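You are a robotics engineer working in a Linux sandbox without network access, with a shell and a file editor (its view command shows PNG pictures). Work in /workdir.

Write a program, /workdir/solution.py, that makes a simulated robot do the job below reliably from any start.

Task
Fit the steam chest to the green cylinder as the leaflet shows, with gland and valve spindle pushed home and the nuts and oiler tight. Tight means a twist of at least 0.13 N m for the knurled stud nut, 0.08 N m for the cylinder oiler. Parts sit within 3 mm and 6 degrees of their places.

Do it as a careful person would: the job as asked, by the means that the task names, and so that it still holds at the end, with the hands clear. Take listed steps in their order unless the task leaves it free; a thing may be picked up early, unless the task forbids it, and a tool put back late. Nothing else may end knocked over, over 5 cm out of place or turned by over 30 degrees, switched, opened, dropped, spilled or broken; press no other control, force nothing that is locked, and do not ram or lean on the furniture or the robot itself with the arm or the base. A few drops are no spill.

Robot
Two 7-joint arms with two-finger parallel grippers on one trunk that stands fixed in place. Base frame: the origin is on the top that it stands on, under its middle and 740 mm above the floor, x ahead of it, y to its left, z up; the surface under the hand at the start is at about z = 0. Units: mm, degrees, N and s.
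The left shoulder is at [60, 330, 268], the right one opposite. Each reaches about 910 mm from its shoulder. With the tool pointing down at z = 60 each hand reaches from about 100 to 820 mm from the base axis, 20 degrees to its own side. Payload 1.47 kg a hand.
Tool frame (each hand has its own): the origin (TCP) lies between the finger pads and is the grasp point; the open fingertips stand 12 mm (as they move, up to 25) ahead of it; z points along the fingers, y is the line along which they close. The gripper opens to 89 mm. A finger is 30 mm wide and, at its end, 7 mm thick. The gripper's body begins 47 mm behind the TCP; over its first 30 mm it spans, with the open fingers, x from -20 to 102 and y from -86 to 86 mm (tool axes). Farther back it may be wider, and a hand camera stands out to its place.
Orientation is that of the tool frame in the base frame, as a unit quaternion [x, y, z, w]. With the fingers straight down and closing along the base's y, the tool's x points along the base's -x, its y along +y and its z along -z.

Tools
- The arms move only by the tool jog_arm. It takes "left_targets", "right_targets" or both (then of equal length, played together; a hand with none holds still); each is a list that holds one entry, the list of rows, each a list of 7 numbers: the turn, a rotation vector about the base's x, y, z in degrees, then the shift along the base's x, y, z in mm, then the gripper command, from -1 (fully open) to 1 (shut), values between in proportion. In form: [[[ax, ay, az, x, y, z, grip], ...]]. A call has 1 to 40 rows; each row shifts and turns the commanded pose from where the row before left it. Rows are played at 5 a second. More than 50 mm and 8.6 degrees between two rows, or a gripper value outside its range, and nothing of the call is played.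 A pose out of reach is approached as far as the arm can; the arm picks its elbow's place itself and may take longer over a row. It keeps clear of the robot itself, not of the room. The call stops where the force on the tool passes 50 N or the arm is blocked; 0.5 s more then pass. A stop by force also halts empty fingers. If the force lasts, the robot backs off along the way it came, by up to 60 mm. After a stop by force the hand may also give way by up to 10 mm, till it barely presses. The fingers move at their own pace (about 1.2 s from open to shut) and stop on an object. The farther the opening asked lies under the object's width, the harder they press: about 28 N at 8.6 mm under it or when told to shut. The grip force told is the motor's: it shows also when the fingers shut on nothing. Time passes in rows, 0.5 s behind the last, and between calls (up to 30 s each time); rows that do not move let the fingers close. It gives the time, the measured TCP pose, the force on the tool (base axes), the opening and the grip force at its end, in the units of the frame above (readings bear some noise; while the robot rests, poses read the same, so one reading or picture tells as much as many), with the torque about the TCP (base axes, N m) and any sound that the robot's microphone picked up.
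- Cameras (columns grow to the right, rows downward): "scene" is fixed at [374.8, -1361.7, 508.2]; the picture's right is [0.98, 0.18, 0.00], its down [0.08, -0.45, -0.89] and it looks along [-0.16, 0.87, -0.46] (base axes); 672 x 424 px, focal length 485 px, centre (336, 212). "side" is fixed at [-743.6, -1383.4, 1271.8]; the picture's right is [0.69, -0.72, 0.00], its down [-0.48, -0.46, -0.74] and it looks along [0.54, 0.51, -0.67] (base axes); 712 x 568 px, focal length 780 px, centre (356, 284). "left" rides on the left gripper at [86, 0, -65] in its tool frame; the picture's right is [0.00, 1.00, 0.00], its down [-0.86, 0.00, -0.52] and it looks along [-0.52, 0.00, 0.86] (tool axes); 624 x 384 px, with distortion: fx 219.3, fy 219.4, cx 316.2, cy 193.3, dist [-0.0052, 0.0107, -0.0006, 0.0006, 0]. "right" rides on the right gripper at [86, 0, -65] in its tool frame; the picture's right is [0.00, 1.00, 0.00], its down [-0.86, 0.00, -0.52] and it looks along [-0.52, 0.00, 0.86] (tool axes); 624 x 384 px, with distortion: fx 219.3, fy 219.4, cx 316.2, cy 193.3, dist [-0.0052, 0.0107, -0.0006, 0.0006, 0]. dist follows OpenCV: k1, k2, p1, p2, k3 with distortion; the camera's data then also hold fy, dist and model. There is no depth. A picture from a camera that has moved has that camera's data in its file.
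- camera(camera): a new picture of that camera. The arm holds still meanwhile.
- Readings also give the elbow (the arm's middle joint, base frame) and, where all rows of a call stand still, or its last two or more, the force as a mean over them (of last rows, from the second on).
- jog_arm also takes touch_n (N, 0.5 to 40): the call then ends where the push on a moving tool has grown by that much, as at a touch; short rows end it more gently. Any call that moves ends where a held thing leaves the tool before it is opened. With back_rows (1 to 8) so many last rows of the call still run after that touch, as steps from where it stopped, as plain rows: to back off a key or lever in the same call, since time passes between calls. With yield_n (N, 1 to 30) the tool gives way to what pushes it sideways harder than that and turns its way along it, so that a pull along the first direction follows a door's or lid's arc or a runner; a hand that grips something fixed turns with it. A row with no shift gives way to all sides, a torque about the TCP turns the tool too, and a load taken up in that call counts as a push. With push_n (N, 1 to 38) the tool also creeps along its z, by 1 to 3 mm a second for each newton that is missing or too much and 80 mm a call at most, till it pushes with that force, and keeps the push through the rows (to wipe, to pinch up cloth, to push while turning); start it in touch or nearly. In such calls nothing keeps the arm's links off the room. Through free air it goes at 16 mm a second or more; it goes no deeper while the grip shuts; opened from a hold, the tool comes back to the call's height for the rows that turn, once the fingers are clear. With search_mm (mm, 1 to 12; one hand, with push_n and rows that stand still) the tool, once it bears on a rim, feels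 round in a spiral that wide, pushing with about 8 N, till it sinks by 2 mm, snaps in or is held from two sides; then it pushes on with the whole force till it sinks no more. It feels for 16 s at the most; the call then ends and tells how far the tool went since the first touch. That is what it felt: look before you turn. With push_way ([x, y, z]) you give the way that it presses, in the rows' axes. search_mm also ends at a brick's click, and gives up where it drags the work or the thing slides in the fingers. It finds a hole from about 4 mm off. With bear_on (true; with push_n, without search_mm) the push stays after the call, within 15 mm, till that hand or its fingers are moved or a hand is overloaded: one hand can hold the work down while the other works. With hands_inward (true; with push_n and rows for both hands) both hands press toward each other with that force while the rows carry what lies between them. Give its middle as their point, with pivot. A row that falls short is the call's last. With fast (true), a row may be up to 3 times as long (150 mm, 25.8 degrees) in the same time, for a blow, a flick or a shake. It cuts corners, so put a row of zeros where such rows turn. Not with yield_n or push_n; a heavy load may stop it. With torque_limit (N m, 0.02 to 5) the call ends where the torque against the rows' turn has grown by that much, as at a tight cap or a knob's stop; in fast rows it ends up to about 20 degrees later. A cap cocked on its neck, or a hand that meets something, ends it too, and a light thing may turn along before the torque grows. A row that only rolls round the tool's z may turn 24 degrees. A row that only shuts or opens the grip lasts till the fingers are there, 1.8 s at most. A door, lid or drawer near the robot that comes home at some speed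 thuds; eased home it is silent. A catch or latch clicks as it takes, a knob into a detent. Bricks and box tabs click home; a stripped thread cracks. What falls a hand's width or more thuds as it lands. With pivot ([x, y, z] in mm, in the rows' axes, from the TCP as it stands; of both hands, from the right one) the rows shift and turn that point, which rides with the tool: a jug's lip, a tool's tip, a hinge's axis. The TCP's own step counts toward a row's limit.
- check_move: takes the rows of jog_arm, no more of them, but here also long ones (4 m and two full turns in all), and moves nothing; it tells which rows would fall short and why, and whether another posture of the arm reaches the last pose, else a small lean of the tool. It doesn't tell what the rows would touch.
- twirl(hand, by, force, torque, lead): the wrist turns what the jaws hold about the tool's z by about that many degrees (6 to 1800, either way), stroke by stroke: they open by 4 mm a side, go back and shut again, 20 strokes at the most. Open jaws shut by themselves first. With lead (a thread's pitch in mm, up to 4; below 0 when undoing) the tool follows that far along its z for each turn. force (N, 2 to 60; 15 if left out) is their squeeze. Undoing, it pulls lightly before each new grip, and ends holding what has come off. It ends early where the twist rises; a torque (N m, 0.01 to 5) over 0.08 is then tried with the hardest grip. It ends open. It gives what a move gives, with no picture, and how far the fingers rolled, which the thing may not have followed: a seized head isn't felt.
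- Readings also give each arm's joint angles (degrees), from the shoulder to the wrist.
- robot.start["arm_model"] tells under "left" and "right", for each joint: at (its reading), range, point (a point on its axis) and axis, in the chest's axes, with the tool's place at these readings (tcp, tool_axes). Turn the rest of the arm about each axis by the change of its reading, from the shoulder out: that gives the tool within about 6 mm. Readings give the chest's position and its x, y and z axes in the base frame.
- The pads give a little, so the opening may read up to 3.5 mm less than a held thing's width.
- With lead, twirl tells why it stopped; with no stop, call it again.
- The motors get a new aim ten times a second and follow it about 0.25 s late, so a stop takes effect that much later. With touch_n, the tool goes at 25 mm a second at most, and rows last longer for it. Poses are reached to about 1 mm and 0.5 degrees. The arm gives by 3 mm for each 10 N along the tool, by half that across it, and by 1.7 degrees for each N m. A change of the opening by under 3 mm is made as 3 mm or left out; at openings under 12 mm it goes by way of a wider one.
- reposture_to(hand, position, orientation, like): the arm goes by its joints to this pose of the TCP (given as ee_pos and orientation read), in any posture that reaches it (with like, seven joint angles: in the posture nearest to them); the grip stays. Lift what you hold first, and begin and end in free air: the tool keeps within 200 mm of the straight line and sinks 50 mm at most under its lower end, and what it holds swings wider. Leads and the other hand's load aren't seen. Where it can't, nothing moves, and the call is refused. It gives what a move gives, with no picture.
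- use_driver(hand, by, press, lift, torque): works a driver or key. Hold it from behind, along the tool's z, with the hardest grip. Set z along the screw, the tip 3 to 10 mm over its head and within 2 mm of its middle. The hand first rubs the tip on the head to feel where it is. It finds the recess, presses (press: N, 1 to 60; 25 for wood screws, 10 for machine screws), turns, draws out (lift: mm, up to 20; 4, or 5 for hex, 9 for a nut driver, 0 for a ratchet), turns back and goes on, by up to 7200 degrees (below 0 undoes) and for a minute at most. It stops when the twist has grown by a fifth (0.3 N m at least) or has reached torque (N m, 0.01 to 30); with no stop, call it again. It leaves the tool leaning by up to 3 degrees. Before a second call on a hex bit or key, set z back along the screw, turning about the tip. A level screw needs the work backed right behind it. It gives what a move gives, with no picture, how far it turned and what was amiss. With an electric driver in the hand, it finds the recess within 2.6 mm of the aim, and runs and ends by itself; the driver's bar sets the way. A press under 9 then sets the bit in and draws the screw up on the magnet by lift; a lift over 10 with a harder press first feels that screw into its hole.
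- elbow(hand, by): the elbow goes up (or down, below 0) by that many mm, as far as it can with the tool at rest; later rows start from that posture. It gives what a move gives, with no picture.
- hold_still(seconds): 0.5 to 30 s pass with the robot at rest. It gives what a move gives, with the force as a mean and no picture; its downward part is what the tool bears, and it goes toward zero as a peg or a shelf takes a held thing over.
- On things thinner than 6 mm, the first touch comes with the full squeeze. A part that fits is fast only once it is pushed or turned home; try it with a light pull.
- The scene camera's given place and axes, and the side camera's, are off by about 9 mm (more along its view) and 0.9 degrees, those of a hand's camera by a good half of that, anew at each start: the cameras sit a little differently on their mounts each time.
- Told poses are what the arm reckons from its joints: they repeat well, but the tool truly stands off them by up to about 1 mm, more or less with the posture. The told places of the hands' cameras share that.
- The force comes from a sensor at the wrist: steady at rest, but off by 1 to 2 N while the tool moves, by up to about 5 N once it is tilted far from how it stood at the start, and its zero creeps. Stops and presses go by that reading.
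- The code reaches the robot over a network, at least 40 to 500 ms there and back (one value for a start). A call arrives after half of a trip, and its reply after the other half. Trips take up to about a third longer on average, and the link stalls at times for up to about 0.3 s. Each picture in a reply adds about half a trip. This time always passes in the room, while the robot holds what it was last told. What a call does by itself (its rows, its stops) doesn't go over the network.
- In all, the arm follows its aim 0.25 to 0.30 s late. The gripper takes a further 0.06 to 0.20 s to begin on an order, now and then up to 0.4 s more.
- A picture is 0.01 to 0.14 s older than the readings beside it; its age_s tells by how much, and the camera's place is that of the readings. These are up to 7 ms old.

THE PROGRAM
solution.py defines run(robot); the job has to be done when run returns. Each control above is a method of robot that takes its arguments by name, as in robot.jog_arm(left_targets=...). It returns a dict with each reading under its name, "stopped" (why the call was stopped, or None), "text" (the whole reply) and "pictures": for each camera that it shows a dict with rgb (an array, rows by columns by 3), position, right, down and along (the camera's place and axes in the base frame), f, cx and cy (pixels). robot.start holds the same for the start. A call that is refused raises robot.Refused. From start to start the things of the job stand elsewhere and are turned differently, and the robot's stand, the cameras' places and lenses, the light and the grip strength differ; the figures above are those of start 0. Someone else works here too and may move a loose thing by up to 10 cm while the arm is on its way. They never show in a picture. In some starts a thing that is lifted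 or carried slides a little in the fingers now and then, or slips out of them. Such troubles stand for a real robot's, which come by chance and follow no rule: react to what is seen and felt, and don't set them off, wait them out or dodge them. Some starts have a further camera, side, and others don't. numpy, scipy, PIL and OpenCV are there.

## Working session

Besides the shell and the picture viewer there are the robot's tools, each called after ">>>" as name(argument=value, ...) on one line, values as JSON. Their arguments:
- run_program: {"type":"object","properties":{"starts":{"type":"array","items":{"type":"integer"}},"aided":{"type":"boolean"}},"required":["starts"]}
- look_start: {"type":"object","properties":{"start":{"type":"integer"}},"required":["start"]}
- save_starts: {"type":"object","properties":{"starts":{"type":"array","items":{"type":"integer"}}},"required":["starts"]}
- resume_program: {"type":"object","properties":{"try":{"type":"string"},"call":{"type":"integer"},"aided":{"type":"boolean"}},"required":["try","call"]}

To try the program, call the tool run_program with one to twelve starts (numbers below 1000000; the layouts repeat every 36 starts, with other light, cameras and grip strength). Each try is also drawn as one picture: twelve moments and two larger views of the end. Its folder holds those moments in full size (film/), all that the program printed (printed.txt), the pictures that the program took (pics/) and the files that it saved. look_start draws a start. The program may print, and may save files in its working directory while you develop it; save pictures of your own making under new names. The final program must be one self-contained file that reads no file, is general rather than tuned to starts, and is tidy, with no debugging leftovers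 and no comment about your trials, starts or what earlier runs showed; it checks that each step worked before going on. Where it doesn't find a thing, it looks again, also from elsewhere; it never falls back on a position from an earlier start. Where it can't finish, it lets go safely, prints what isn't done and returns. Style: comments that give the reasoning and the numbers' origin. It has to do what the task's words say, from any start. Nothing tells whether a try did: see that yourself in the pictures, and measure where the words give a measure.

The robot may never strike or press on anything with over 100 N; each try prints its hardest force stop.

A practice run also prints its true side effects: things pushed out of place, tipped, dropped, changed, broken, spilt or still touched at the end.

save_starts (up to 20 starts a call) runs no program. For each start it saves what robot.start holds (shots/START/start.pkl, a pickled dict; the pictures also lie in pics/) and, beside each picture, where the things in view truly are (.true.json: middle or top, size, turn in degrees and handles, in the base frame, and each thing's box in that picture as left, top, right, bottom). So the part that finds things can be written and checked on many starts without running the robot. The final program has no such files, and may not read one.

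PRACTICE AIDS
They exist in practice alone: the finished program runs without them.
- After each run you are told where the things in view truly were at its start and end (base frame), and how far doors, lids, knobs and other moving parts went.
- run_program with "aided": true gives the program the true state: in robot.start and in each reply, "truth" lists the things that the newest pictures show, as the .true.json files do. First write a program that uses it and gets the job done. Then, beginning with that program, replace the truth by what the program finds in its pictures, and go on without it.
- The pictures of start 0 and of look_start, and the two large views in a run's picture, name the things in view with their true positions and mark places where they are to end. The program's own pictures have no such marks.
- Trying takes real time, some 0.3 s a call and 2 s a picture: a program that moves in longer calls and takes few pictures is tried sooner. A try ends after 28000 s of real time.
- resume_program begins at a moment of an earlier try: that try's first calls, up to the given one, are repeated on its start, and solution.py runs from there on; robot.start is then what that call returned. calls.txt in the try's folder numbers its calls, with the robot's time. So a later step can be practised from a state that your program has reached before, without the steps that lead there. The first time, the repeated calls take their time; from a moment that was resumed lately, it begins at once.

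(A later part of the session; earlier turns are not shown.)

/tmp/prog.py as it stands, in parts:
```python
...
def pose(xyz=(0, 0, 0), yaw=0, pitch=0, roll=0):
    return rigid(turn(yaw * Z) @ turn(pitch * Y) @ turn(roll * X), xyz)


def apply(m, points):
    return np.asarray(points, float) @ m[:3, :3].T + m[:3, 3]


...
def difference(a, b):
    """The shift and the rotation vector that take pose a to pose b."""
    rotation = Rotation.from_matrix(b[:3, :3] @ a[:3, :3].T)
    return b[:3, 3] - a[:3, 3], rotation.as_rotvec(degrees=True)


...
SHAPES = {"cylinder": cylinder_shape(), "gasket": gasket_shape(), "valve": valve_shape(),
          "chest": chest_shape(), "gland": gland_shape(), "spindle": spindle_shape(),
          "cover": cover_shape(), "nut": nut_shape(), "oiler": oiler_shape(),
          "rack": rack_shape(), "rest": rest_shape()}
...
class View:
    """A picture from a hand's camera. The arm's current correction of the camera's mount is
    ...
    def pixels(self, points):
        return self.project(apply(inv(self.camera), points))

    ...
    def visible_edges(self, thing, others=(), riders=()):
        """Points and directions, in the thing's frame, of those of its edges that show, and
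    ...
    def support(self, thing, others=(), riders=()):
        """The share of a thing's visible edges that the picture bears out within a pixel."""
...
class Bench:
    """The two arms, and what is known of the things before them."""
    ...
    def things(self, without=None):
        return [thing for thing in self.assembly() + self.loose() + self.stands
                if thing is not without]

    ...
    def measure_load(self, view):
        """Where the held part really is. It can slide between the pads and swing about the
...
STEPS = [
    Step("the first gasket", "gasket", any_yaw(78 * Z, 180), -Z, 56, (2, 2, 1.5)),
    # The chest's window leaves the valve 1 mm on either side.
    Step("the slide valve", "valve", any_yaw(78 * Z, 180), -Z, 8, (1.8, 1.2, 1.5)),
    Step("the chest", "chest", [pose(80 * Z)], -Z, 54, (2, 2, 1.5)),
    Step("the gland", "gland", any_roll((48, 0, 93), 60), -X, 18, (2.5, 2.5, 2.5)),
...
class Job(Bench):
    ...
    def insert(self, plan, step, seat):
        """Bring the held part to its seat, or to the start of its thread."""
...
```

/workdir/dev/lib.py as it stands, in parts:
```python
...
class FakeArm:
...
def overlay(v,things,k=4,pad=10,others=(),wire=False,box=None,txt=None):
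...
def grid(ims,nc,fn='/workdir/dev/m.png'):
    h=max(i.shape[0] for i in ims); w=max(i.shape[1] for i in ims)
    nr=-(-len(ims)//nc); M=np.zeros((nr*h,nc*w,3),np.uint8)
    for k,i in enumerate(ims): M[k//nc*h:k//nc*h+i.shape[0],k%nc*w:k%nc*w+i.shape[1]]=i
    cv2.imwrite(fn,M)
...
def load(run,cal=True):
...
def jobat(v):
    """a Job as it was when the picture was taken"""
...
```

```bash
cd /workdir; cat src/b_edges.py
```

```text
# ------------------------------------------------------------------------------------------
# Pictures, and poses from their edges
# ------------------------------------------------------------------------------------------
def camera_pose(picture):
    axes = np.array([picture["right"], picture["down"], picture["along"]], float).T
    return rigid(Rotation.from_matrix(axes).as_matrix(), picture["position"])


def ramp(values, zero, one):
    return np.clip((values - zero) / (one - zero), 0, 1)


class View:
    """A picture from a hand's camera. The arm's current correction of the camera's mount is
    applied whenever the view is used, so earlier views gain from a later calibration."""

    def __init__(self, picture, arm):
        self.arm, self.rgb = arm, picture["rgb"]
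        self.told = camera_pose(picture)
        self.tool = self.told @ inv(arm.told_mount)
        self.hand = Thing("hand", self.tool, hand_shape(round(arm.width), False))
        self.focal = np.array([picture["f"], picture.get("fy", picture["f"])], float)
        self.middle = np.array([picture["cx"], picture["cy"]], float)
        self.distortion = np.array(picture.get("dist", np.zeros(5)), float)
        self.size = np.array(self.rgb.shape[1::-1])

    @property
    def camera(self):
        return self.told @ self.arm.mount_error

    def project(self, points):
        """Pixels of points that are given in the camera's frame."""
        depth = np.maximum(points[..., 2], 1.0)
        x, y = np.clip(points[..., 0] / depth, -3, 3), np.clip(points[..., 1] / depth, -3, 3)
        k1, k2, p1, p2, k3 = self.distortion[:5]
        r = np.minimum(x * x + y * y, 3.5)      # the lens model holds to the picture's corner
        radial = 1 + r * (k1 + r * (k2 + r * k3))
        return np.stack([x * radial + 2 * p1 * x * y + p2 * (r + 2 * x * x),
                         y * radial + 2 * p2 * x * y + p1 * (r + 2 * y * y)],
                        -1) * self.focal + self.middle

    def pixels(self, points):
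        return self.project(apply(inv(self.camera), points))

    def inside(self, pixels, border=3):
        return ((pixels >= border) & (pixels < self.size - 1 - border)).all(-1)

    def rays(self, pixels):
        (fx, fy), (cx, cy) = self.focal, self.middle
        flat = cv2.undistortPoints(np.array(pixels, float).reshape(-1, 1, 2), np.array(
            [[fx, 0, cx], [0, fy, cy], [0, 0, 1]]), self.distortion)[:, 0]
        return np.c_[flat, np.ones(len(flat))] @ self.camera[:3, :3].T

    def on_level(self, pixel, z):
        ray, eye = self.rays(pixel)[0], self.camera[:3, 3]
        return eye + ray * (z - eye[2]) / min(ray[2], -1e-3)

    def channels(self):
        """Brightness and two colour differences. Colour counts more, since shadows and
        highlights make edges in brightness that are no edges of a part."""
        r, g, b = cv2.split(cv2.GaussianBlur(self.rgb.astype(np.float32), (0, 0), 0.6))
        return [(r + g + b) / 3, 1.2 * (r - b), 2 * g - r - b]

    def grain(self):
        """Each pixel's edge as a complex number: twice the angle of its normal, and a size
        that levels off at 1 for a clear edge."""
        smooth = [cv2.GaussianBlur(c, (0, 0), 0.8) for c in self.channels]
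        slopes = [cv2.Sobel(c, -1, 1, 0) / 8 + 1j * cv2.Sobel(c, -1, 0, 1) / 8 for c in smooth]
        energy = sum(np.abs(s) ** 2 for s in slopes)
        return sum(s * s for s in slopes) / (energy + 4 * np.sqrt(energy) + 4)

    def colours(self):
        """How much each pixel looks like each material, from 0 to 1. Colours are taken as
        ratios, and against the blue mat's, which cancels the light and the camera's cast."""
        r, g, b = cv2.split(np.log(cv2.GaussianBlur(self.rgb.astype(np.float32), (0, 0), 0.7) + 4))
        features = np.dstack([r - b, 2 * g - r - b, (r + g + b) / 3])
        samples = features[::3, ::3].reshape(-1, 3)
        blue = samples[(samples[:, 0] < -0.12) & (samples[:, 1] < 0.2)]
        if len(blue) > 0.05 * len(samples):
            mat = np.median(blue, 0)
            for _ in range(3):
                mat = np.median(samples[norm((samples - mat) * (1, 1, 0.2), axis=1) < 0.15], 0)
            self.arm.mat_colour = mat
        warmth, greenness, light = np.moveaxis(features - self.arm.mat_colour, -1, 0)
        hue = greenness / np.maximum(warmth, 0.2)
        green = ramp(greenness - 0.6 * warmth, 0.06, 0.18)
        warm = ramp(warmth, 0.3, 0.5) * (1 - green)
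        brown = warm * ramp(hue, 0.32, 0.2) * ramp(hue, -0.16, -0.06)
        return {"mat": ramp(np.hypot(warmth, 1.5 * greenness), 0.2, 0.1),
                "green": green,
                "steel": ramp(warmth, 0.08, 0.17) * ramp(light, -0.25, 0.1) * (1 - warm - green),
                "brass": np.maximum(warm * ramp(hue, 0.14, 0.26),
                                    ramp(light, 0.6, 0.9) * ramp(warmth, 0.35, 0.55)),
                "copper": warm * ramp(hue, -0.02, -0.1),
                "bronze": brown * ramp(warmth, 0.5, 0.8),
                "wood": brown}

    def paint(self, thing, canvas, corner=(0, 0), ink=None):
        """Draw a thing on a canvas whose first pixel is the picture's pixel at corner: in the
        given ink, or else each solid in the number of its colour."""
        world = apply(thing.pose, thing.shape.corners)
        pixels = (16 * (self.pixels(world) - corner)).astype(np.int32)
        parts = [(world[rows, 2].max().round(), i) for i, rows in enumerate(thing.shape.spans)]
        for _, i in sorted(parts):
            number = COLOURS.index(thing.shape.solids[i][0]) + 1 if ink is None else ink
            cv2.fillConvexPoly(canvas, cv2.convexHull(pixels[thing.shape.spans[i]]), number,
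                               shift=4)

    def unhidden(self, others=()):
        """The pixels that neither the hand nor one of the other things covers."""
        canvas = np.zeros(self.rgb.shape[:2], np.uint8)
        self.paint(self.hand, canvas, ink=1)
        canvas = cv2.dilate(canvas, np.ones((13, 9)))   # so near, 1 mm of error is 4 pixels
        for thing in others:
            if apply(inv(self.camera), thing.centre)[2] > 0:
                self.paint(thing, canvas, ink=1)
        return canvas == 0

    def shows(self, points, others=()):
        """Which points are in the picture, and behind neither the hand nor another thing."""
        shows = self.inside(self.pixels(points))
        for other, grow in [(self.hand, 1.0)] + [(other, 0.3) for other in others]:
            back = inv(other.pose)
            shows &= ~other.shape.hides(apply(back, self.camera[:3, 3]), apply(back, points), grow)
        return shows

    def visible_edges(self, thing, others=(), riders=()):
        """Points and directions, in the thing's frame, of those of its edges that show, and
        of those of any things that ride on it."""
        eye = apply(inv(thing.pose), self.camera[:3, 3])
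        points, ways = thing.shape.outline(eye)
        shows = ~thing.shape.hides(eye, points, -0.3) & self.shows(
            apply(thing.pose, points), [other for other in others if other is not thing])
        points, ways = points[shows], ways[shows]
        for rider in riders:
            relative, more = inv(thing.pose) @ rider.pose, self.visible_edges(rider, others)
            points = np.vstack([points, apply(relative, more[0])])
            ways = np.vstack([ways, more[1] @ relative[:3, :3].T])
        return points, ways

    def sample(self, colour, points):
        """How much the picture looks like a colour at those of the points that lie in it."""
        pixels = self.pixels(points)
        column, row = pixels[self.inside(pixels)].round().astype(int).T
        return self.colours[colour][row, column]

    def pixels_and_normals(self, at, points, ways):
        pixels = self.pixels(apply(at, points))
        along = unit(self.pixels(apply(at, points + 0.1 * ways)) - pixels)
        return pixels, along[:, ::-1] * (1, -1)

    def edges_near(self, pixels, normals, reach):
        """The offset of the clearest edge within reach along each normal, or NaN."""
        step = 0.25
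        offsets = np.arange(-reach - 0.5, reach + 0.6, step)
        probe = pixels[:, None] + offsets[:, None] * normals[:, None]
        values = np.stack([map_coordinates(c, (probe[..., 1], probe[..., 0]), order=3,
                                           mode="nearest", prefilter=False)
                           for c in self.channels], -1)
        slope, offsets = norm(values[:, 4:] - values[:, :-4], axis=2), offsets[2:-2]
        before, here, after = slope[:, :-2], slope[:, 1:-1], slope[:, 2:]
        peaks = (here >= before) & (here > after) & (here > 4)
        best = (peaks * here * np.exp(-(offsets[1:-1] / reach) ** 2)).argmax(1)
        i = np.arange(len(pixels))
        a, b, c = before[i, best], here[i, best], after[i, best]
        summit = offsets[best + 1] + step * 0.5 * (a - c) / np.minimum(a - 2 * b + c, -1e-6)
        return np.where(peaks[i, best], summit, np.nan)

    def support(self, thing, others=(), riders=()):
        """The share of a thing's visible edges that the picture bears out within a pixel."""
        points, ways = self.visible_edges(thing, others, riders)
        if len(points) < 8:
            return 0.0
        pixels, normals = self.pixels_and_normals(thing.pose, points, ways)
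        column, row = pixels.round().astype(int).T
        aligned = (self.grain[row, column] * (normals @ (1, -1j)) ** 2).real > 0.15
        return float(np.mean(aligned & (np.abs(self.edges_near(pixels, normals, 2)) < 1)))

    def scan(self, thing, shifts, turns, others=(), riders=()):
        """Try every shift with every turn (about the thing's middle, in the base's axes) and
        move the thing, with its riders, to where their edges lie best on the picture's."""
        points, ways = self.visible_edges(thing, others, riders)
        if len(points) < 8:
            return
        keep = np.linspace(0, len(points) - 1, min(len(points), 160)).astype(int)
        points, ways, shifts = points[keep], ways[keep], np.array(shifts, float)
        to_camera, centre, best = inv(self.camera), thing.centre, (-np.inf, None)
        for degrees in turns:
            at = rigid(turn(degrees), centre) @ pose(-centre) @ thing.pose
            normals = self.pixels_and_normals(at, points, ways)[1]
            pixels = self.project(apply(to_camera @ at, points)
                                  + (shifts @ to_camera[:3, :3].T)[:, None])
            column, row = np.moveaxis(np.clip(pixels + 0.5, 0, self.size - 1).astype(int), -1, 0)
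            scores = (self.grain[row, column] * (normals @ (1, -1j)) ** 2).real.mean(1)
            if scores.max() > best[0]:
                best = scores.max(), moved(at, shifts[scores.argmax()])
        carry(thing, riders, best[1])


def carry(thing, riders, to):
    motion = to @ inv(thing.pose)
    for one in (thing, *riders):
        one.pose = motion @ one.pose


def lattice(*axes):
    """All sums of multiples of some directions; each is given as (direction, range, step)."""
    lines = [np.arange(-reach, reach + step / 2, step)[:, None] * way for way, reach, step in axes]
    return np.array([sum(parts) for parts in itertools.product(*lines)])


def fit_edges(views, spreads, others=(), reaches=(3, 2, 1.5), mount_spread=None):
    """Move things until their edges lie on the pictures' edges.

    spreads gives for each thing how far it is expected to be off: three shifts and three
    turns in its own axes, or a matrix whose columns are such motions. A fitted part moves
    with the cylinder as well. With mount_spread the camera's mount is corrected too."""
    things = list(spreads)
    starts = [thing.pose for thing in things]
    motions = [np.diag(s) if np.ndim(s) == 1 else np.array(s) for s in spreads.values()]
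    arm = views[0].arm
    if mount_spread is not None:
        starts.append(arm.mount_error)
        motions.append(np.diag(mount_spread))
    ends = np.cumsum([m.shape[1] for m in motions])
    everything = things + [o for o in others if o not in spreads]

    def place(x):
        steps = [motion @ part for motion, part in zip(motions, np.split(x, ends[:-1]))]
        poses = [start @ rigid(turn(step[3:]), step[:3]) for start, step in zip(starts, steps)]
        carried = np.eye(4)
        for thing, start, at in zip(things, starts, poses):
            if thing.kind == "cylinder":
                carried = at @ inv(start)
            thing.pose = at if thing.step is None else carried @ at
        if mount_spread is not None:
            arm.mount_error = poses[-1]

    def misses(x, matches):
        place(x)
        return np.concatenate([((view.pixels(apply(thing.pose, points)) - found) * normals).sum(1)
                               for view, thing, points, found, normals in matches])

    x = np.zeros(ends[-1])
    for reach in reaches:
        matches = []
        for view, thing in itertools.product(views, things):
            points, ways = view.visible_edges(thing, everything)
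            pixels, normals = view.pixels_and_normals(thing.pose, points, ways)
            offsets = view.edges_near(pixels, normals, reach)
            ok = np.isfinite(offsets)
            matches.append((view, thing, points[ok],
                            pixels[ok] + offsets[ok, None] * normals[ok], normals[ok]))
        miss = misses(x, matches)
        slopes = np.array([(misses(x + 0.01 * e, matches) - miss) / 0.01
                           for e in np.eye(len(x))]).T
        step = np.zeros(len(x))
        for scale in reach * np.array([0.6, 0.4, 0.3, 0.25, 0.25, 0.25]):
            # Neighbouring points share their errors, so each counts as if good to 0.7 pixels.
            weights = 1 / (1 + ((miss + slopes @ step) / scale) ** 2) / 0.7 ** 2
            step = -np.linalg.solve(slopes.T * weights @ slopes + np.eye(len(x)),
                                    slopes.T @ (weights * miss) + x)
        x += step
        place(x)


def calibrate(views, anchor):
    """Correct the camera's mount from views of one thing that lies level on the bench, taken
    with the wrist turned different ways. Returns how well the views then agree with it."""
    arm, rows, seen = views[0].arm, [], []
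    guess = anchor.pose
    for view in views:
        copy = anchor.at(guess)
        # The mount is off by up to 15 mm, and so was the camera that found the thing.
        view.scan(copy, lattice((X, 28, 2), (Y, 28, 2), (Z, 16, 4)), lattice((Z, 4, 4)))
        fit_edges([view], {copy: [3, 3, 3, 1, 1, 3]}, reaches=(4, 3, 2, 1.5))
        if view.support(copy) > 0.5:
            # It seems to lie off its true place by the mount's shift, turned with the camera.
            rows.append(np.c_[np.eye(3)[:, :2], -view.camera[:3, :3]])
            seen.append((view, copy))
    if len(seen) < 3:
        return 0.0
    seeming = np.concatenate([copy.centre - anchor.centre * Z for _, copy in seen])
    x = np.linalg.lstsq(np.vstack(rows), seeming, rcond=0.02)[0]
    arm.mount_error = arm.mount_error @ pose(x[2:])
    anchor.pose = moved(anchor.pose, (*(x[:2] - anchor.centre[:2]), 0),
                        difference(anchor.pose, seen[0][1].pose)[1] * Z)
    views = [view for view, _ in seen]
    fit_edges(views, {anchor: [3, 3, 0, 0, 0, 2]}, reaches=(5, 4, 3, 2, 1.5, 1.5),
              mount_spread=[5, 5, 5, 1, 1, 1])
    return min(view.support(anchor) for view in views)
```

```bash
cd /workdir/dev; cat > /tmp/t3.py <<'EOF'
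import sys; sys.path.insert(0,'/workdir/dev')
from lib import *
ims=[]
for run,ns,kind,k in (('050_start3',(211,229,232,235),'gland',3),('050_start9',(566,569,580,583),'spindle',4)):
    V={v.n:v for v in load(run)[0] if v.n in ns}
    for n in ns:
        v=V[n]; j=jobat(v)
        p=[t for t in j.parts+j.fitted if t.kind==kind][0]
        if n!=211: p.pose=j.cylinder.pose@STEPS[k].seats[0] if kind=='spindle' else p.pose
        c=v.pixels(apply(p.pose,(8,0,0))).astype(int)
        box=np.clip(np.r_[c-36,c+36],0,np.r_[v.size,v.size])
        ims.append((overlay(v,[p],k=4.5,others=j.things(),box=box,txt=str(n)),cv2.resize(v.rgb[box[1]:box[3],box[0]:box[2],::-1],None,fx=4.5,fy=4.5,interpolation=cv2.INTER_CUBIC)))
grid([a for a,b in ims[:4]]+[b for a,b in ims[:4]]+[a for a,b in ims[4:]]+[b for a,b in ims[4:]],4)
EOF
python /tmp/t3.py; sed -n '/^def scale/,/^def evidence/p' ../src/c_find.py
```

```text
def scale(view, thing):
    """Pixels per millimetre at a thing."""
    return view.focal[0] / max(apply(inv(view.camera), thing.centre)[2], 30)


def silhouette(view, thing, unhidden, border):
    """A thing drawn on a cutout of the picture with a border of some millimetres: the colours'
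    numbers, which of those pixels show, and the cutout's slices."""
    pixels = view.pixels(apply(thing.pose, thing.shape.corners))
    border = border * scale(view, thing) + 2
    low = np.clip(pixels.min(0) - border, 0, view.size - 1).astype(int)
    high = np.clip(pixels.max(0) + border, low + 1, view.size).astype(int)
    canvas = np.zeros((high - low)[::-1], np.uint8)
    view.paint(thing, canvas, low)
    cutout = slice(low[1], high[1]), slice(low[0], high[0])
    return canvas, unhidden[cutout], cutout


def likeness(view, thing, unhidden):
    """How well a thing's colours fill its outline and end there, from 0 to 1. Small patches
    count for more than their area, as it is they that tell one end from the other."""
    canvas, shows, cutout = silhouette(view, thing, unhidden, 6)
    total, weights = 0.0, 1e-6
    for number, colour in enumerate(COLOURS[1:], 2):
        mine = shows & (canvas == number)
        if mine.any():
            seen, area = view.colours[colour][cutout], mine.sum()
            spilt = seen[shows & (canvas == 0)].sum() * (colour == KEY_COLOUR.get(thing.kind))
            total += np.sqrt(area) * seen[mine].sum() / (area + spilt)
            weights += np.sqrt(area)
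    return float(total / weights)


def share_in_sight(view, thing, others):
    return view.shows(apply(thing.pose, thing.shape.skin[::3]), others).mean()


def on_our_mat(view, thing, unhidden):
    """The other kits on the bench and the leaflet's drawings have the same colours, but
    they are not surrounded by the blue mat."""
    canvas, shows, cutout = silhouette(view, thing, unhidden, 25)
    around = shows & (canvas == 0)
    return around.any() and view.colours["mat"][cutout][around].mean() > 0.3


def blobs(view, colour, unhidden):
    """The middle and the area of each patch of a colour."""
    mask = ((view.colours[colour] > 0.4) & unhidden).astype(np.uint8)
    _, _, stats, middles = cv2.connectedComponentsWithStats(mask)
    return [(middle, area) for middle, area in zip(middles[1:], stats[1:, 4]) if area > 30]


def lay_on(view, thing, middle, unhidden):
    """Shift a thing along the bench until its key colour has its middle at a pixel. Returns
    the area that this colour then covers."""
    area = 0
    for _ in range(2):
        canvas, shows, cutout = silhouette(view, thing, unhidden, 0)
        rows, columns = np.nonzero(shows & (canvas == COLOURS.index(KEY_COLOUR[thing.kind]) + 1))
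        area = len(rows)
        if area:
            now = columns.mean() + cutout[1].start, rows.mean() + cutout[0].start
            level = thing.centre[2]
            thing.pose = moved(thing.pose, view.on_level(middle, level) - view.on_level(now, level))
    return area


def nudge(view, thing, unhidden):
    """Shift and turn a thing for as long as its colours fit better."""
    step, best = 0.08 * thing.shape.radius, likeness(view, thing, unhidden)
    for own_shift, yaw in ((X, 0), (Y, 0), (ORIGIN, 4), (X, 0), (Y, 0)):
        for sign in (-1, 1):
            for _ in range(5):
                shift = turn(heading(thing.pose[:, 0]) * Z) @ own_shift * step * sign
                trial = thing.at(pose(thing.centre + shift, sign * yaw) @ pose(-thing.centre)
                                 @ thing.pose)
                score = likeness(view, trial, unhidden)
                if score <= best:
                    break
                best, thing.pose = score, trial.pose


def sliding(thing, shift=2.0, degrees=3.0, rise=0.0):
    """The motions of a thing that rests on something level, in the form that fit_edges takes."""
    back, middle = thing.pose[:3, :3].T, thing.shape.middle
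    up = back @ Z
    return np.array([np.r_[shift * back @ X, ORIGIN], np.r_[shift * back @ Y, ORIGIN],
                     np.r_[rise * up, ORIGIN],
                     np.r_[np.radians(degrees) * np.cross(middle, up), degrees * up]]).T


def sharpen(view, thing, others=()):
    """Take a thing's pose from where its colours put it to where its edges are."""
    pixel = 1 / scale(view, thing)
    reach = 3 * pixel + 0.06 * thing.shape.radius
    for _ in range(3):      # again if the best place was at the rim of the range
        before = thing.centre
        view.scan(thing, lattice((X, reach, 0.75 * pixel), (Y, reach, 0.75 * pixel)),
                  lattice((Z, 9, 3)), others)
        if np.abs(thing.centre - before).max() < reach - pixel:
            break
    fit_edges([view], {thing: sliding(thing)}, others, reaches=(2, 1.5))


def stand_agrees(view, thing, known):
    """A gasket or the spindle lies raised if, and only if, there is wood under it."""
    if thing.kind not in STANDS:
        return True
    level = RESTING[thing.kind][0][0][2, 3]
    stand = Thing(STANDS[thing.kind], pose((*thing.pose[:2, 3], level), heading(thing.pose[:, 0])))
    return (likeness(view, stand, view.unhidden([thing, *known])) > 0.25) == on_stand(thing)


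def on_stand(thing):
    return thing.kind in STANDS and 15 < thing.pose[2, 3] < 30


def perched(thing):
    """Whether a part lies on or against something other than the mat or its stand."""
    return not any(angle_between(thing.pose[2, :3], resting[2, :3]) < 1
                   and abs(thing.pose[2, 3] - resting[2, 3]) < 0.5
                   for resting, _ in RESTING[thing.kind])


def find(view, kinds, known=(), as_laid_out=False):
    """The parts of these kinds that a view shows, other than the known things. A true match
    scores 1.3 to 1.9 for colours and edges together; chance matches stay below."""
    unhidden, found = view.unhidden(known), []
    patches = {colour: blobs(view, colour, unhidden) for colour in map(KEY_COLOUR.get, kinds)}
    for kind in kinds:
        for (middle, area), (way, (resting, period)) in itertools.product(
                patches[KEY_COLOUR[kind]], enumerate(RESTING[kind][:1 if as_laid_out else None])):
            centre = apply(resting, SHAPES[kind].middle)
            spot = view.on_level(middle, centre[2])
            tries = [Thing(kind, pose(spot, yaw) @ pose(-centre) @ resting)
                     for yaw in range(0, period, 8 if kind == "spindle" else 15)]
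            if norm(spot - view.camera[:3, 3]) > 520 \
                    or not 0.35 < lay_on(view, tries[0], middle, unhidden) / area < 3.5:
                continue
            for thing in tries[1:]:
                lay_on(view, thing, middle, unhidden)
            tries.sort(key=lambda thing: -likeness(view, thing, unhidden))
            if likeness(view, tries[0], unhidden) < 0.3 or not on_our_mat(view, tries[0], unhidden):
                continue
            # The colours of the likeliest may fit nearly as well when turned; the edges decide.
            turned = [t for t in tries if norm(difference(t.pose, tries[0].pose)[1]) > 50]
            for thing in [tries[0]] + turned[:1]:
                nudge(view, thing, unhidden)
                sharpen(view, thing, known)
                colours, edges = likeness(view, thing, unhidden), view.support(thing, known)
                thing.score = colours + edges - 0.05 * (way > 0)
                if thing.score > 1.1 and edges > 0.35 and stand_agrees(view, thing, known) \
                        and share_in_sight(view, thing, known) > 0.6:
                    found.append(thing)
    return best_apart(found)


def overlap(a, b):
    """Whether one thing's middle lies within the other, or within 8 mm of it."""
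    def within(thing, point):
        own, corners = apply(inv(thing.pose), point), thing.shape.corners
        return (own > corners.min(0) - 8).all() and (own < corners.max(0) + 8).all()
    return within(a, np.r_[b.centre[:2], a.centre[2]]) or within(b, np.r_[a.centre[:2], b.centre[2]])


def best_apart(things):
    """Of things that claim the same spot, only the one with the best score. A piece of a large
    part can pass for a small part, so size counts too."""
    kept = []
    for thing in sorted(things, key=lambda t: -t.score - 0.004 * t.shape.radius):
        if not any(overlap(thing, other) for other in kept):
            kept.append(thing)
    return kept


def evidence(view, known):
```

View /workdir/dev/m.png

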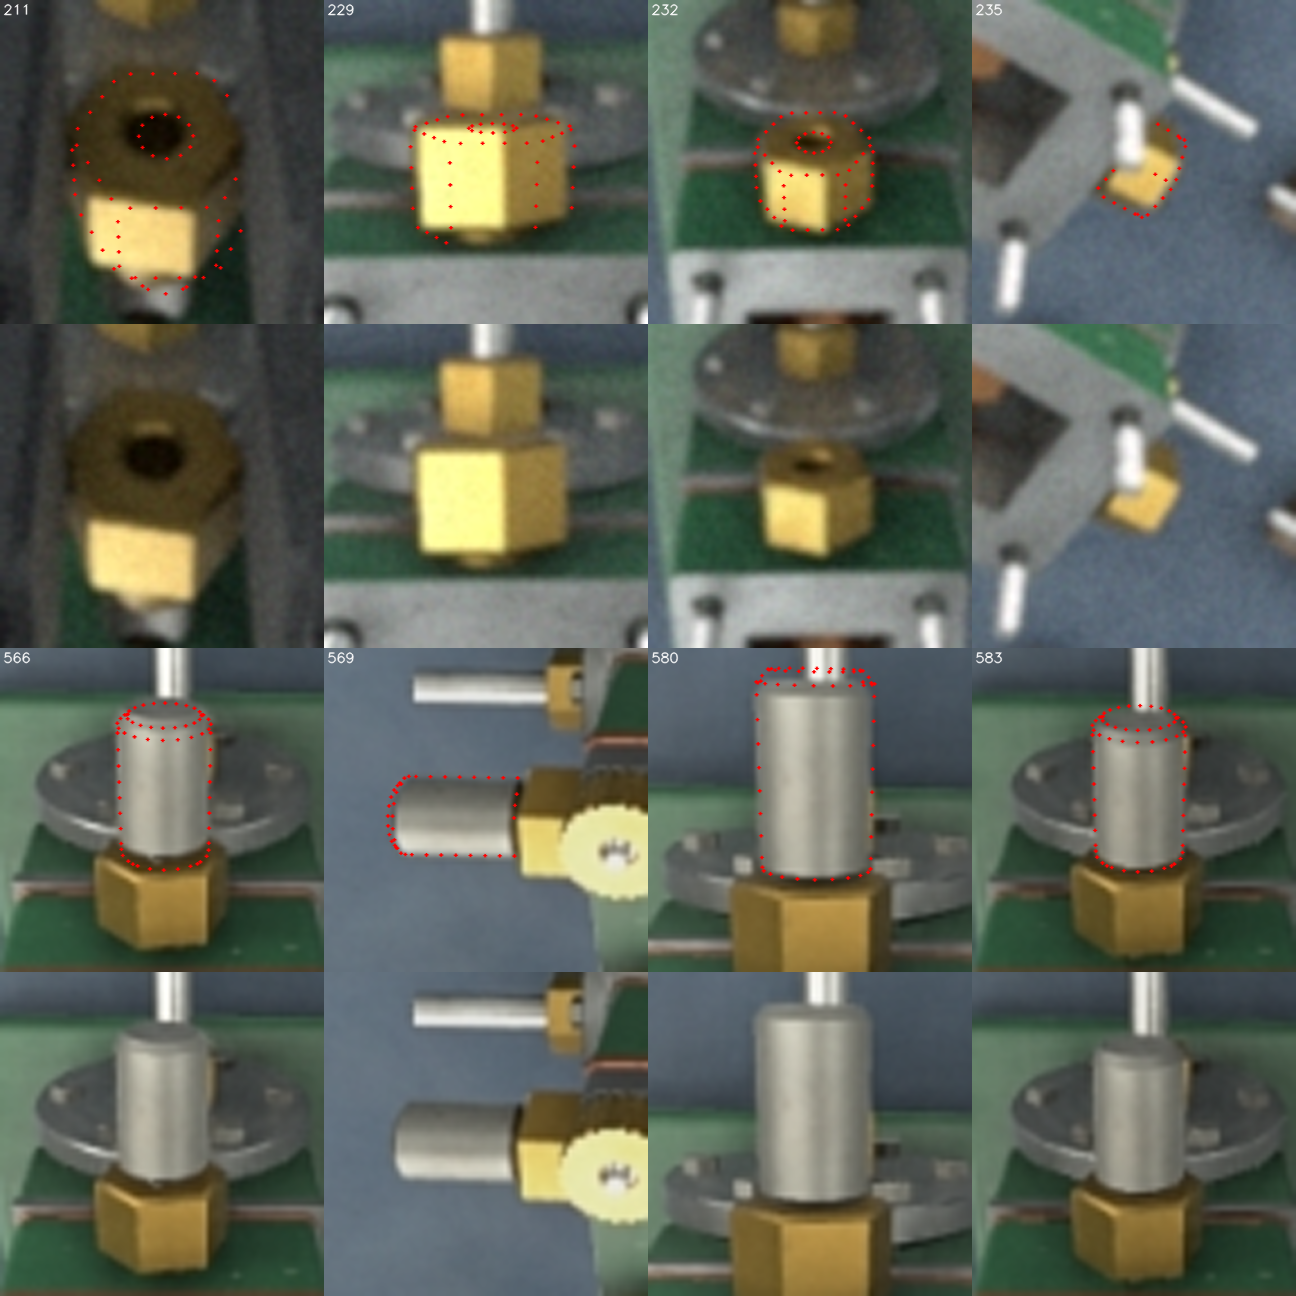

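```bash
cd /workdir/dev; cat > /tmp/t4.py <<'EOF'
import sys; sys.path.insert(0,'/workdir/dev')
from lib import *
Bench.measure_load.__globals__['note']=lambda *a:None
ims=[]
for run in sorted(os.listdir('/workdir/runs')):
    if run[:3] not in ('043','044','045','046','050'): continue
    prev=None
    for f in sorted(glob.glob(f'/workdir/runs/{run}/v*.pkl')):
        d=pickle.load(open(f,'rb'))
        h=d.get('holding')
        if h=='valve' and prev!='valve':
            a=FakeArm(d['side'],d['width']); a.told_mount=d['told_mount']; a.mount_error=d['mount_error']
            p=dict(d['picture']); p['rgb']=cv2.imdecode(p['rgb'],1); v=View(p,a); v.d=d
            j=jobat(v); before=a.in_hand.copy(); part=a.holding
            j.measure_load(v); s,dg=difference(before,a.in_hand)
            mid=apply(a.in_hand,part.shape.middle)-apply(before,part.shape.middle)
            print(run,f[-8:-4],'w',d['width'],'mid',mid,'deg',dg,'sup',round(v.support(part),2),before[:3,3].round(1))
            if len(ims)<8 and run[:3] in('050','045'):
                c=v.pixels(part.centre).astype(int); box=np.clip(np.r_[c-55,c+55],0,np.r_[v.size,v.size]); ims.append(overlay(v,[part],k=3.2,box=box,txt=run+f[-8:-4]))
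        prev=h
        if h in('gland','spindle','cover'): break
grid(ims,4)
EOF
python /tmp/t4.py
```

```text
044_start1 0090 w 28.3 mid [-1.37  1.4   0.16] deg [ 0.03  0.28 -0.23] sup 0.92 [ 6.8 -0.  31.9]
044_start41 0089 w 28.4 mid [-2.53 -0.32  0.43] deg [ 0.02 -0.18  0.01] sup 0.87 [ 2.4  0.  31.6]
044_start44 0088 w 30.0 mid [-0.13 -0.3   0.35] deg [ 0.04 -1.08 -0.05] sup 0.96 [ 0.   0.  30.7]
044_start5 0087 w 28.4 mid [-0.37  0.56  0.66] deg [-0.02  0.19 -0.02] sup 0.88 [ 2.4 -0.  31.6]
044_start56 0088 w 28.4 mid [0.09 0.47 0.37] deg [ 0.05  0.42 -0.06] sup 0.87 [ 6.8 -0.  31.9]
045_start0 0096 w 30.0 mid [-1.44 -1.23  0.31] deg [-0.02 -1.07  0.11] sup 0.98 [ 0.   0.  30.7]
045_start0 0120 w 28.4 mid [-2.09 -1.05  0.5 ] deg [-0.13  0.79  0.08] sup 0.86 [ 0.   0.  30.8]
045_start0 0147 w 28.4 mid [-0.53 -0.88  0.61] deg [-0.06  0.61  0.12] sup 0.66 [ 0.  -0.  29.8]
045_start12 0086 w 28.4 mid [ 1.31 -0.08  0.41] deg [-0.01 -0.87  0.04] sup 0.87 [ 0.  -0.  30.8]
045_start13 0081 w 28.4 mid [0.16 0.07 0.  ] deg [-0.03 -0.44  0.02] sup 0.9 [-6.8 -0.  31.9]
045_start14 0086 w 28.4 mid [-0.93 -0.5   0.4 ] deg [ 0.02 -0.28 -0.02] sup 0.92 [ 0.   0.  30.8]
045_start14 0113 w 30.0 mid [0.44 0.9  0.04] deg [-0.02 -1.38  0.03] sup 1.0 [-0.   0.  29.7]
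045_start14 0137 w 30.0 mid [ 0.61 -0.59  0.58] deg [ 0.04 -0.14  0.13] sup 1.0 [ 0.   0.  30.7]
045_start15 0091 w 28.3 mid [-1.87  0.19  0.46] deg [-0.   -0.24  0.02] sup 0.79 [ 2.4  0.  31.6]
045_start15 0115 w 29.9 mid [-1.27 -0.3   0.53] deg [ 0.02 -0.81 -0.02] sup 0.98 [-0.   0.  29.7]
045_start20 0096 w 30.0 mid [-2.13 -0.9   0.86] deg [-0.04 -0.12  0.08] sup 1.0 [ 4.8 -0.  30.8]
045_start20 0113 w 30.0 mid [-1.53  0.29 -0.17] deg [-0.06  0.29  0.11] sup 1.0 [ 0.   0.  30.7]
045_start3 0091 w 30.1 mid [ 1.79 -0.3  -0.15] deg [-0.01 -0.13 -0.  ] sup 0.73 [ 0.   0.  30.7]
045_start3 0123 w 28.4 mid [-1.81  0.5   0.69] deg [-0.08  0.94  0.05] sup 0.92 [-0.   0.  29.8]
045_start3 0152 w 28.4 mid [-2.49  0.57  0.45] deg [-0.05  0.95  0.02] sup 0.82 [-0.   0.  30.8]
045_start3 0232 w 28.4 mid [-1.47 -0.19  0.55] deg [ 0.02 -0.66 -0.08] sup 0.76 [ 0.   0.  29.8]
045_start3 0259 w 28.4 mid [-1.24  0.51  0.58] deg [-0.09  0.88  0.09] sup 0.87 [-0.  -0.  29.8]
045_start3 0287 w 28.4 mid [-1.43 -0.19  0.61] deg [ 0.   -0.53 -0.07] sup 0.79 [ 0.   0.  30.8]
045_start3 0314 w 28.4 mid [-2.16  0.61 -0.13] deg [-0.05  0.7   0.05] sup 0.74 [ 0.   0.  30.8]
045_start3 0341 w 28.4 mid [-1.09 -0.25  0.82] deg [ 0.01 -0.5  -0.13] sup 0.84 [-0.   0.  30.8]
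045_start3 0370 w 28.4 mid [-0.74  0.52  0.52] deg [-0.05  0.8   0.04] sup 0.95 [-0.   0.  30.8]
045_start3 0397 w 28.4 mid [-0.41  0.54  0.35] deg [-0.11 -0.52  0.15] sup 0.66 [-0.   0.  30.8]
045_start41 0086 w 28.4 mid [-1.53 -0.57  0.68] deg [ 0.06 -0.07 -0.04] sup 0.74 [ 2.4  0.  31.6]
045_start41 0112 w 30.0 mid [ 0.21 -0.3   0.32] deg [ 0.02 -1.1  -0.03] sup 1.0 [-0.   0.  30.7]
045_start44 0088 w 30.0 mid [-1.11  0.9  -0.2 ] deg [-0.02 -0.71  0.03] sup 0.98 [ 0.  -0.  30.7]
045_start5 0109 w 28.4 mid [-0.25  0.68  0.6 ] deg [ 0.01 -0.71 -0.08] sup 0.97 [-0.  -0.  30.8]
045_start5 0133 w 29.9 mid [-0.29 -0.3   0.99] deg [ 0.01 -0.21 -0.01] sup 1.0 [-0.   0.  29.7]
045_start8 0089 w 30.0 mid [ 1.32 -0.85  0.22] deg [ 0.07 -1.05 -0.03] sup 0.98 [-0.   0.  30.7]
045_start8 0116 w 30.0 mid [-0.23 -0.3   0.48] deg [ 0.03 -0.86 -0.04] sup 0.98 [-0.   0.  29.7]
050_start3 0093 w 30.1 mid [ 0.02 -0.6   0.58] deg [-0.03 -0.79  0.03] sup 0.93 [ 0.  -0.  30.7]
050_start3 0129 w 28.4 mid [-2.57 -0.27 -0.16] deg [ 0.01 -0.9  -0.09] sup 0.74 [ 0.   0.  30.8]
050_start9 0088 w 28.4 mid [0.28 0.29 0.13] deg [-0.04 -1.12 -0.05] sup 0.82 [-0.  -0.  30.8]
```

View /workdir/dev/m.png

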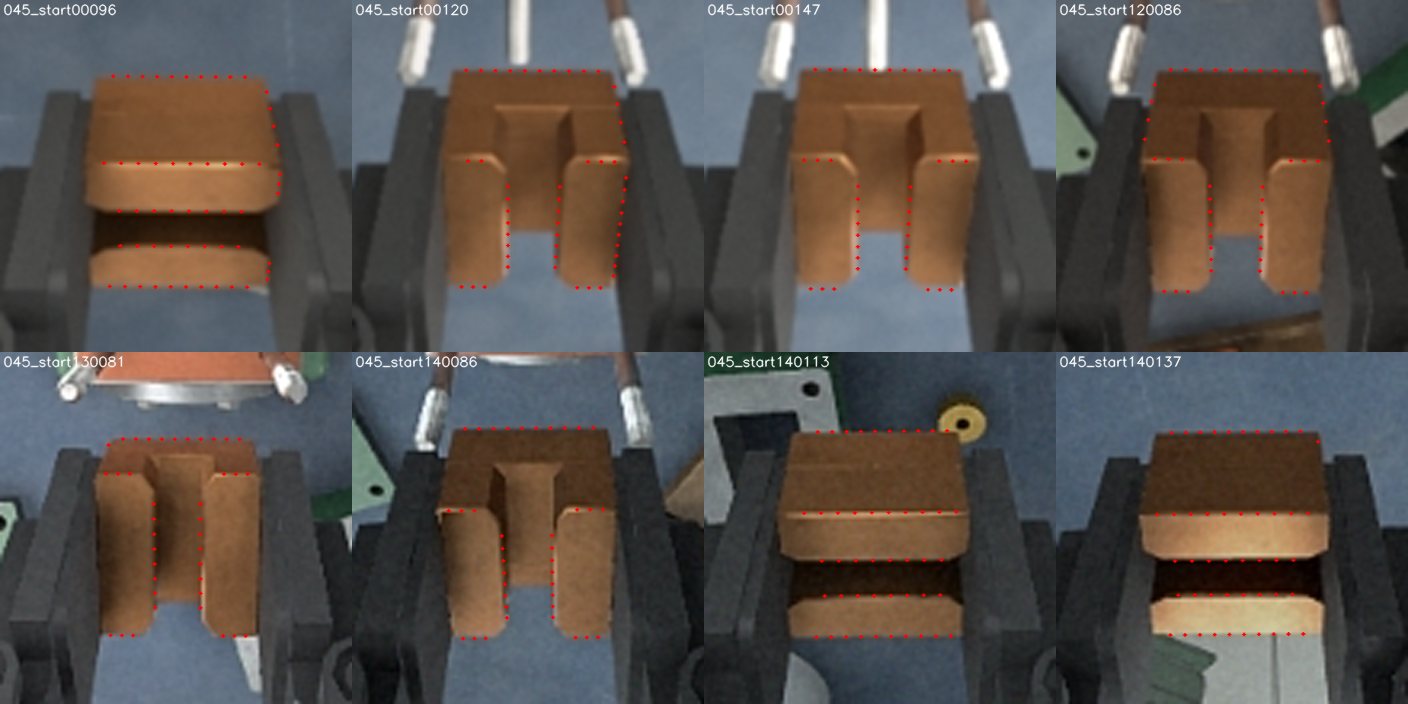

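```bash
cd /workdir/dev; cat > /tmp/t5.py <<'EOF'
import sys; sys.path.insert(0,'/workdir/dev')
from lib import *
Bench.measure_load.__globals__['note']=lambda *a:None
D=[]
for run in sorted(os.listdir('/workdir/runs')):
    if run[:3] not in ('043','044','045','046','050'): continue
    prev=None
    for f in sorted(glob.glob(f'/workdir/runs/{run}/v*.pkl')):
        d=pickle.load(open(f,'rb')); h=d.get('holding')
        if h=='valve' and prev!='valve': D.append(d)
        prev=h
        if h in('gland','spindle','cover'): break
E0=SHAPES['valve'].edges.copy()
for b in (0,0.15,0.3,0.45):
    e=E0.copy(); e[:,0]=np.clip(e[:,0],-15+b,15-b); e[:,1]=np.clip(e[:,1],-14+b,14-b); e[:,2]=np.clip(e[:,2],b,22-b); SHAPES['valve'].edges=e
    R=[]
    for d in D:
        a=FakeArm(d['side'],d['width']); a.told_mount=d['told_mount']; a.mount_error=d['mount_error']
        p=dict(d['picture']); p['rgb']=cv2.imdecode(p['rgb'],1); v=View(p,a); v.d=d
        j=jobat(v); before=a.in_hand.copy(); part=a.holding
        j.measure_load(v); s,dg=difference(before,a.in_hand)
        R.append(np.r_[d['width'],s,dg[1],v.support(part),len(v.visible_edges(part)[0])])
    R=np.array(R)
    for m in (R[:,0]<29,R[:,0]>29): print(b,R[m].mean(0),R[m].std(0))
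EOF
python /tmp/t5.py
```

```text
0 [28.39 -1.09  0.12  0.42 -0.02  0.83 40.04] [0.03 0.96 0.56 0.26 0.66 0.09 4.12]
0 [30.   -0.39 -0.28  0.34 -0.65  0.97 47.14] [0.05 1.07 0.59 0.36 0.48 0.07 2.56]
0.15 [28.39 -0.7   0.11  0.01 -0.21  0.87 40.65] [0.03 0.96 0.57 0.37 0.75 0.05 4.71]
0.15 [30.    0.02 -0.06 -0.18 -0.74  0.94 49.  ] [0.05 0.91 0.65 0.45 0.44 0.08 4.46]
0.3 [28.39 -0.22  0.11 -0.45 -0.33  0.85 41.22] [0.03 1.05 0.57 0.31 0.73 0.09 4.85]
0.3 [30.    0.6  -0.17 -0.82 -0.79  0.97 48.79] [0.05 0.96 0.58 0.52 0.42 0.05 4.28]
0.45 [28.39 -1.39  0.08  0.08  1.05  0.75 16.  ] [0.03 1.87 0.58 0.84 4.9  0.11 0.  ]
0.45 [30.   -0.25  0.21 -0.05 -0.08  0.99 15.43] [0.05 1.05 0.66 0.12 0.24 0.02 2.06]
```

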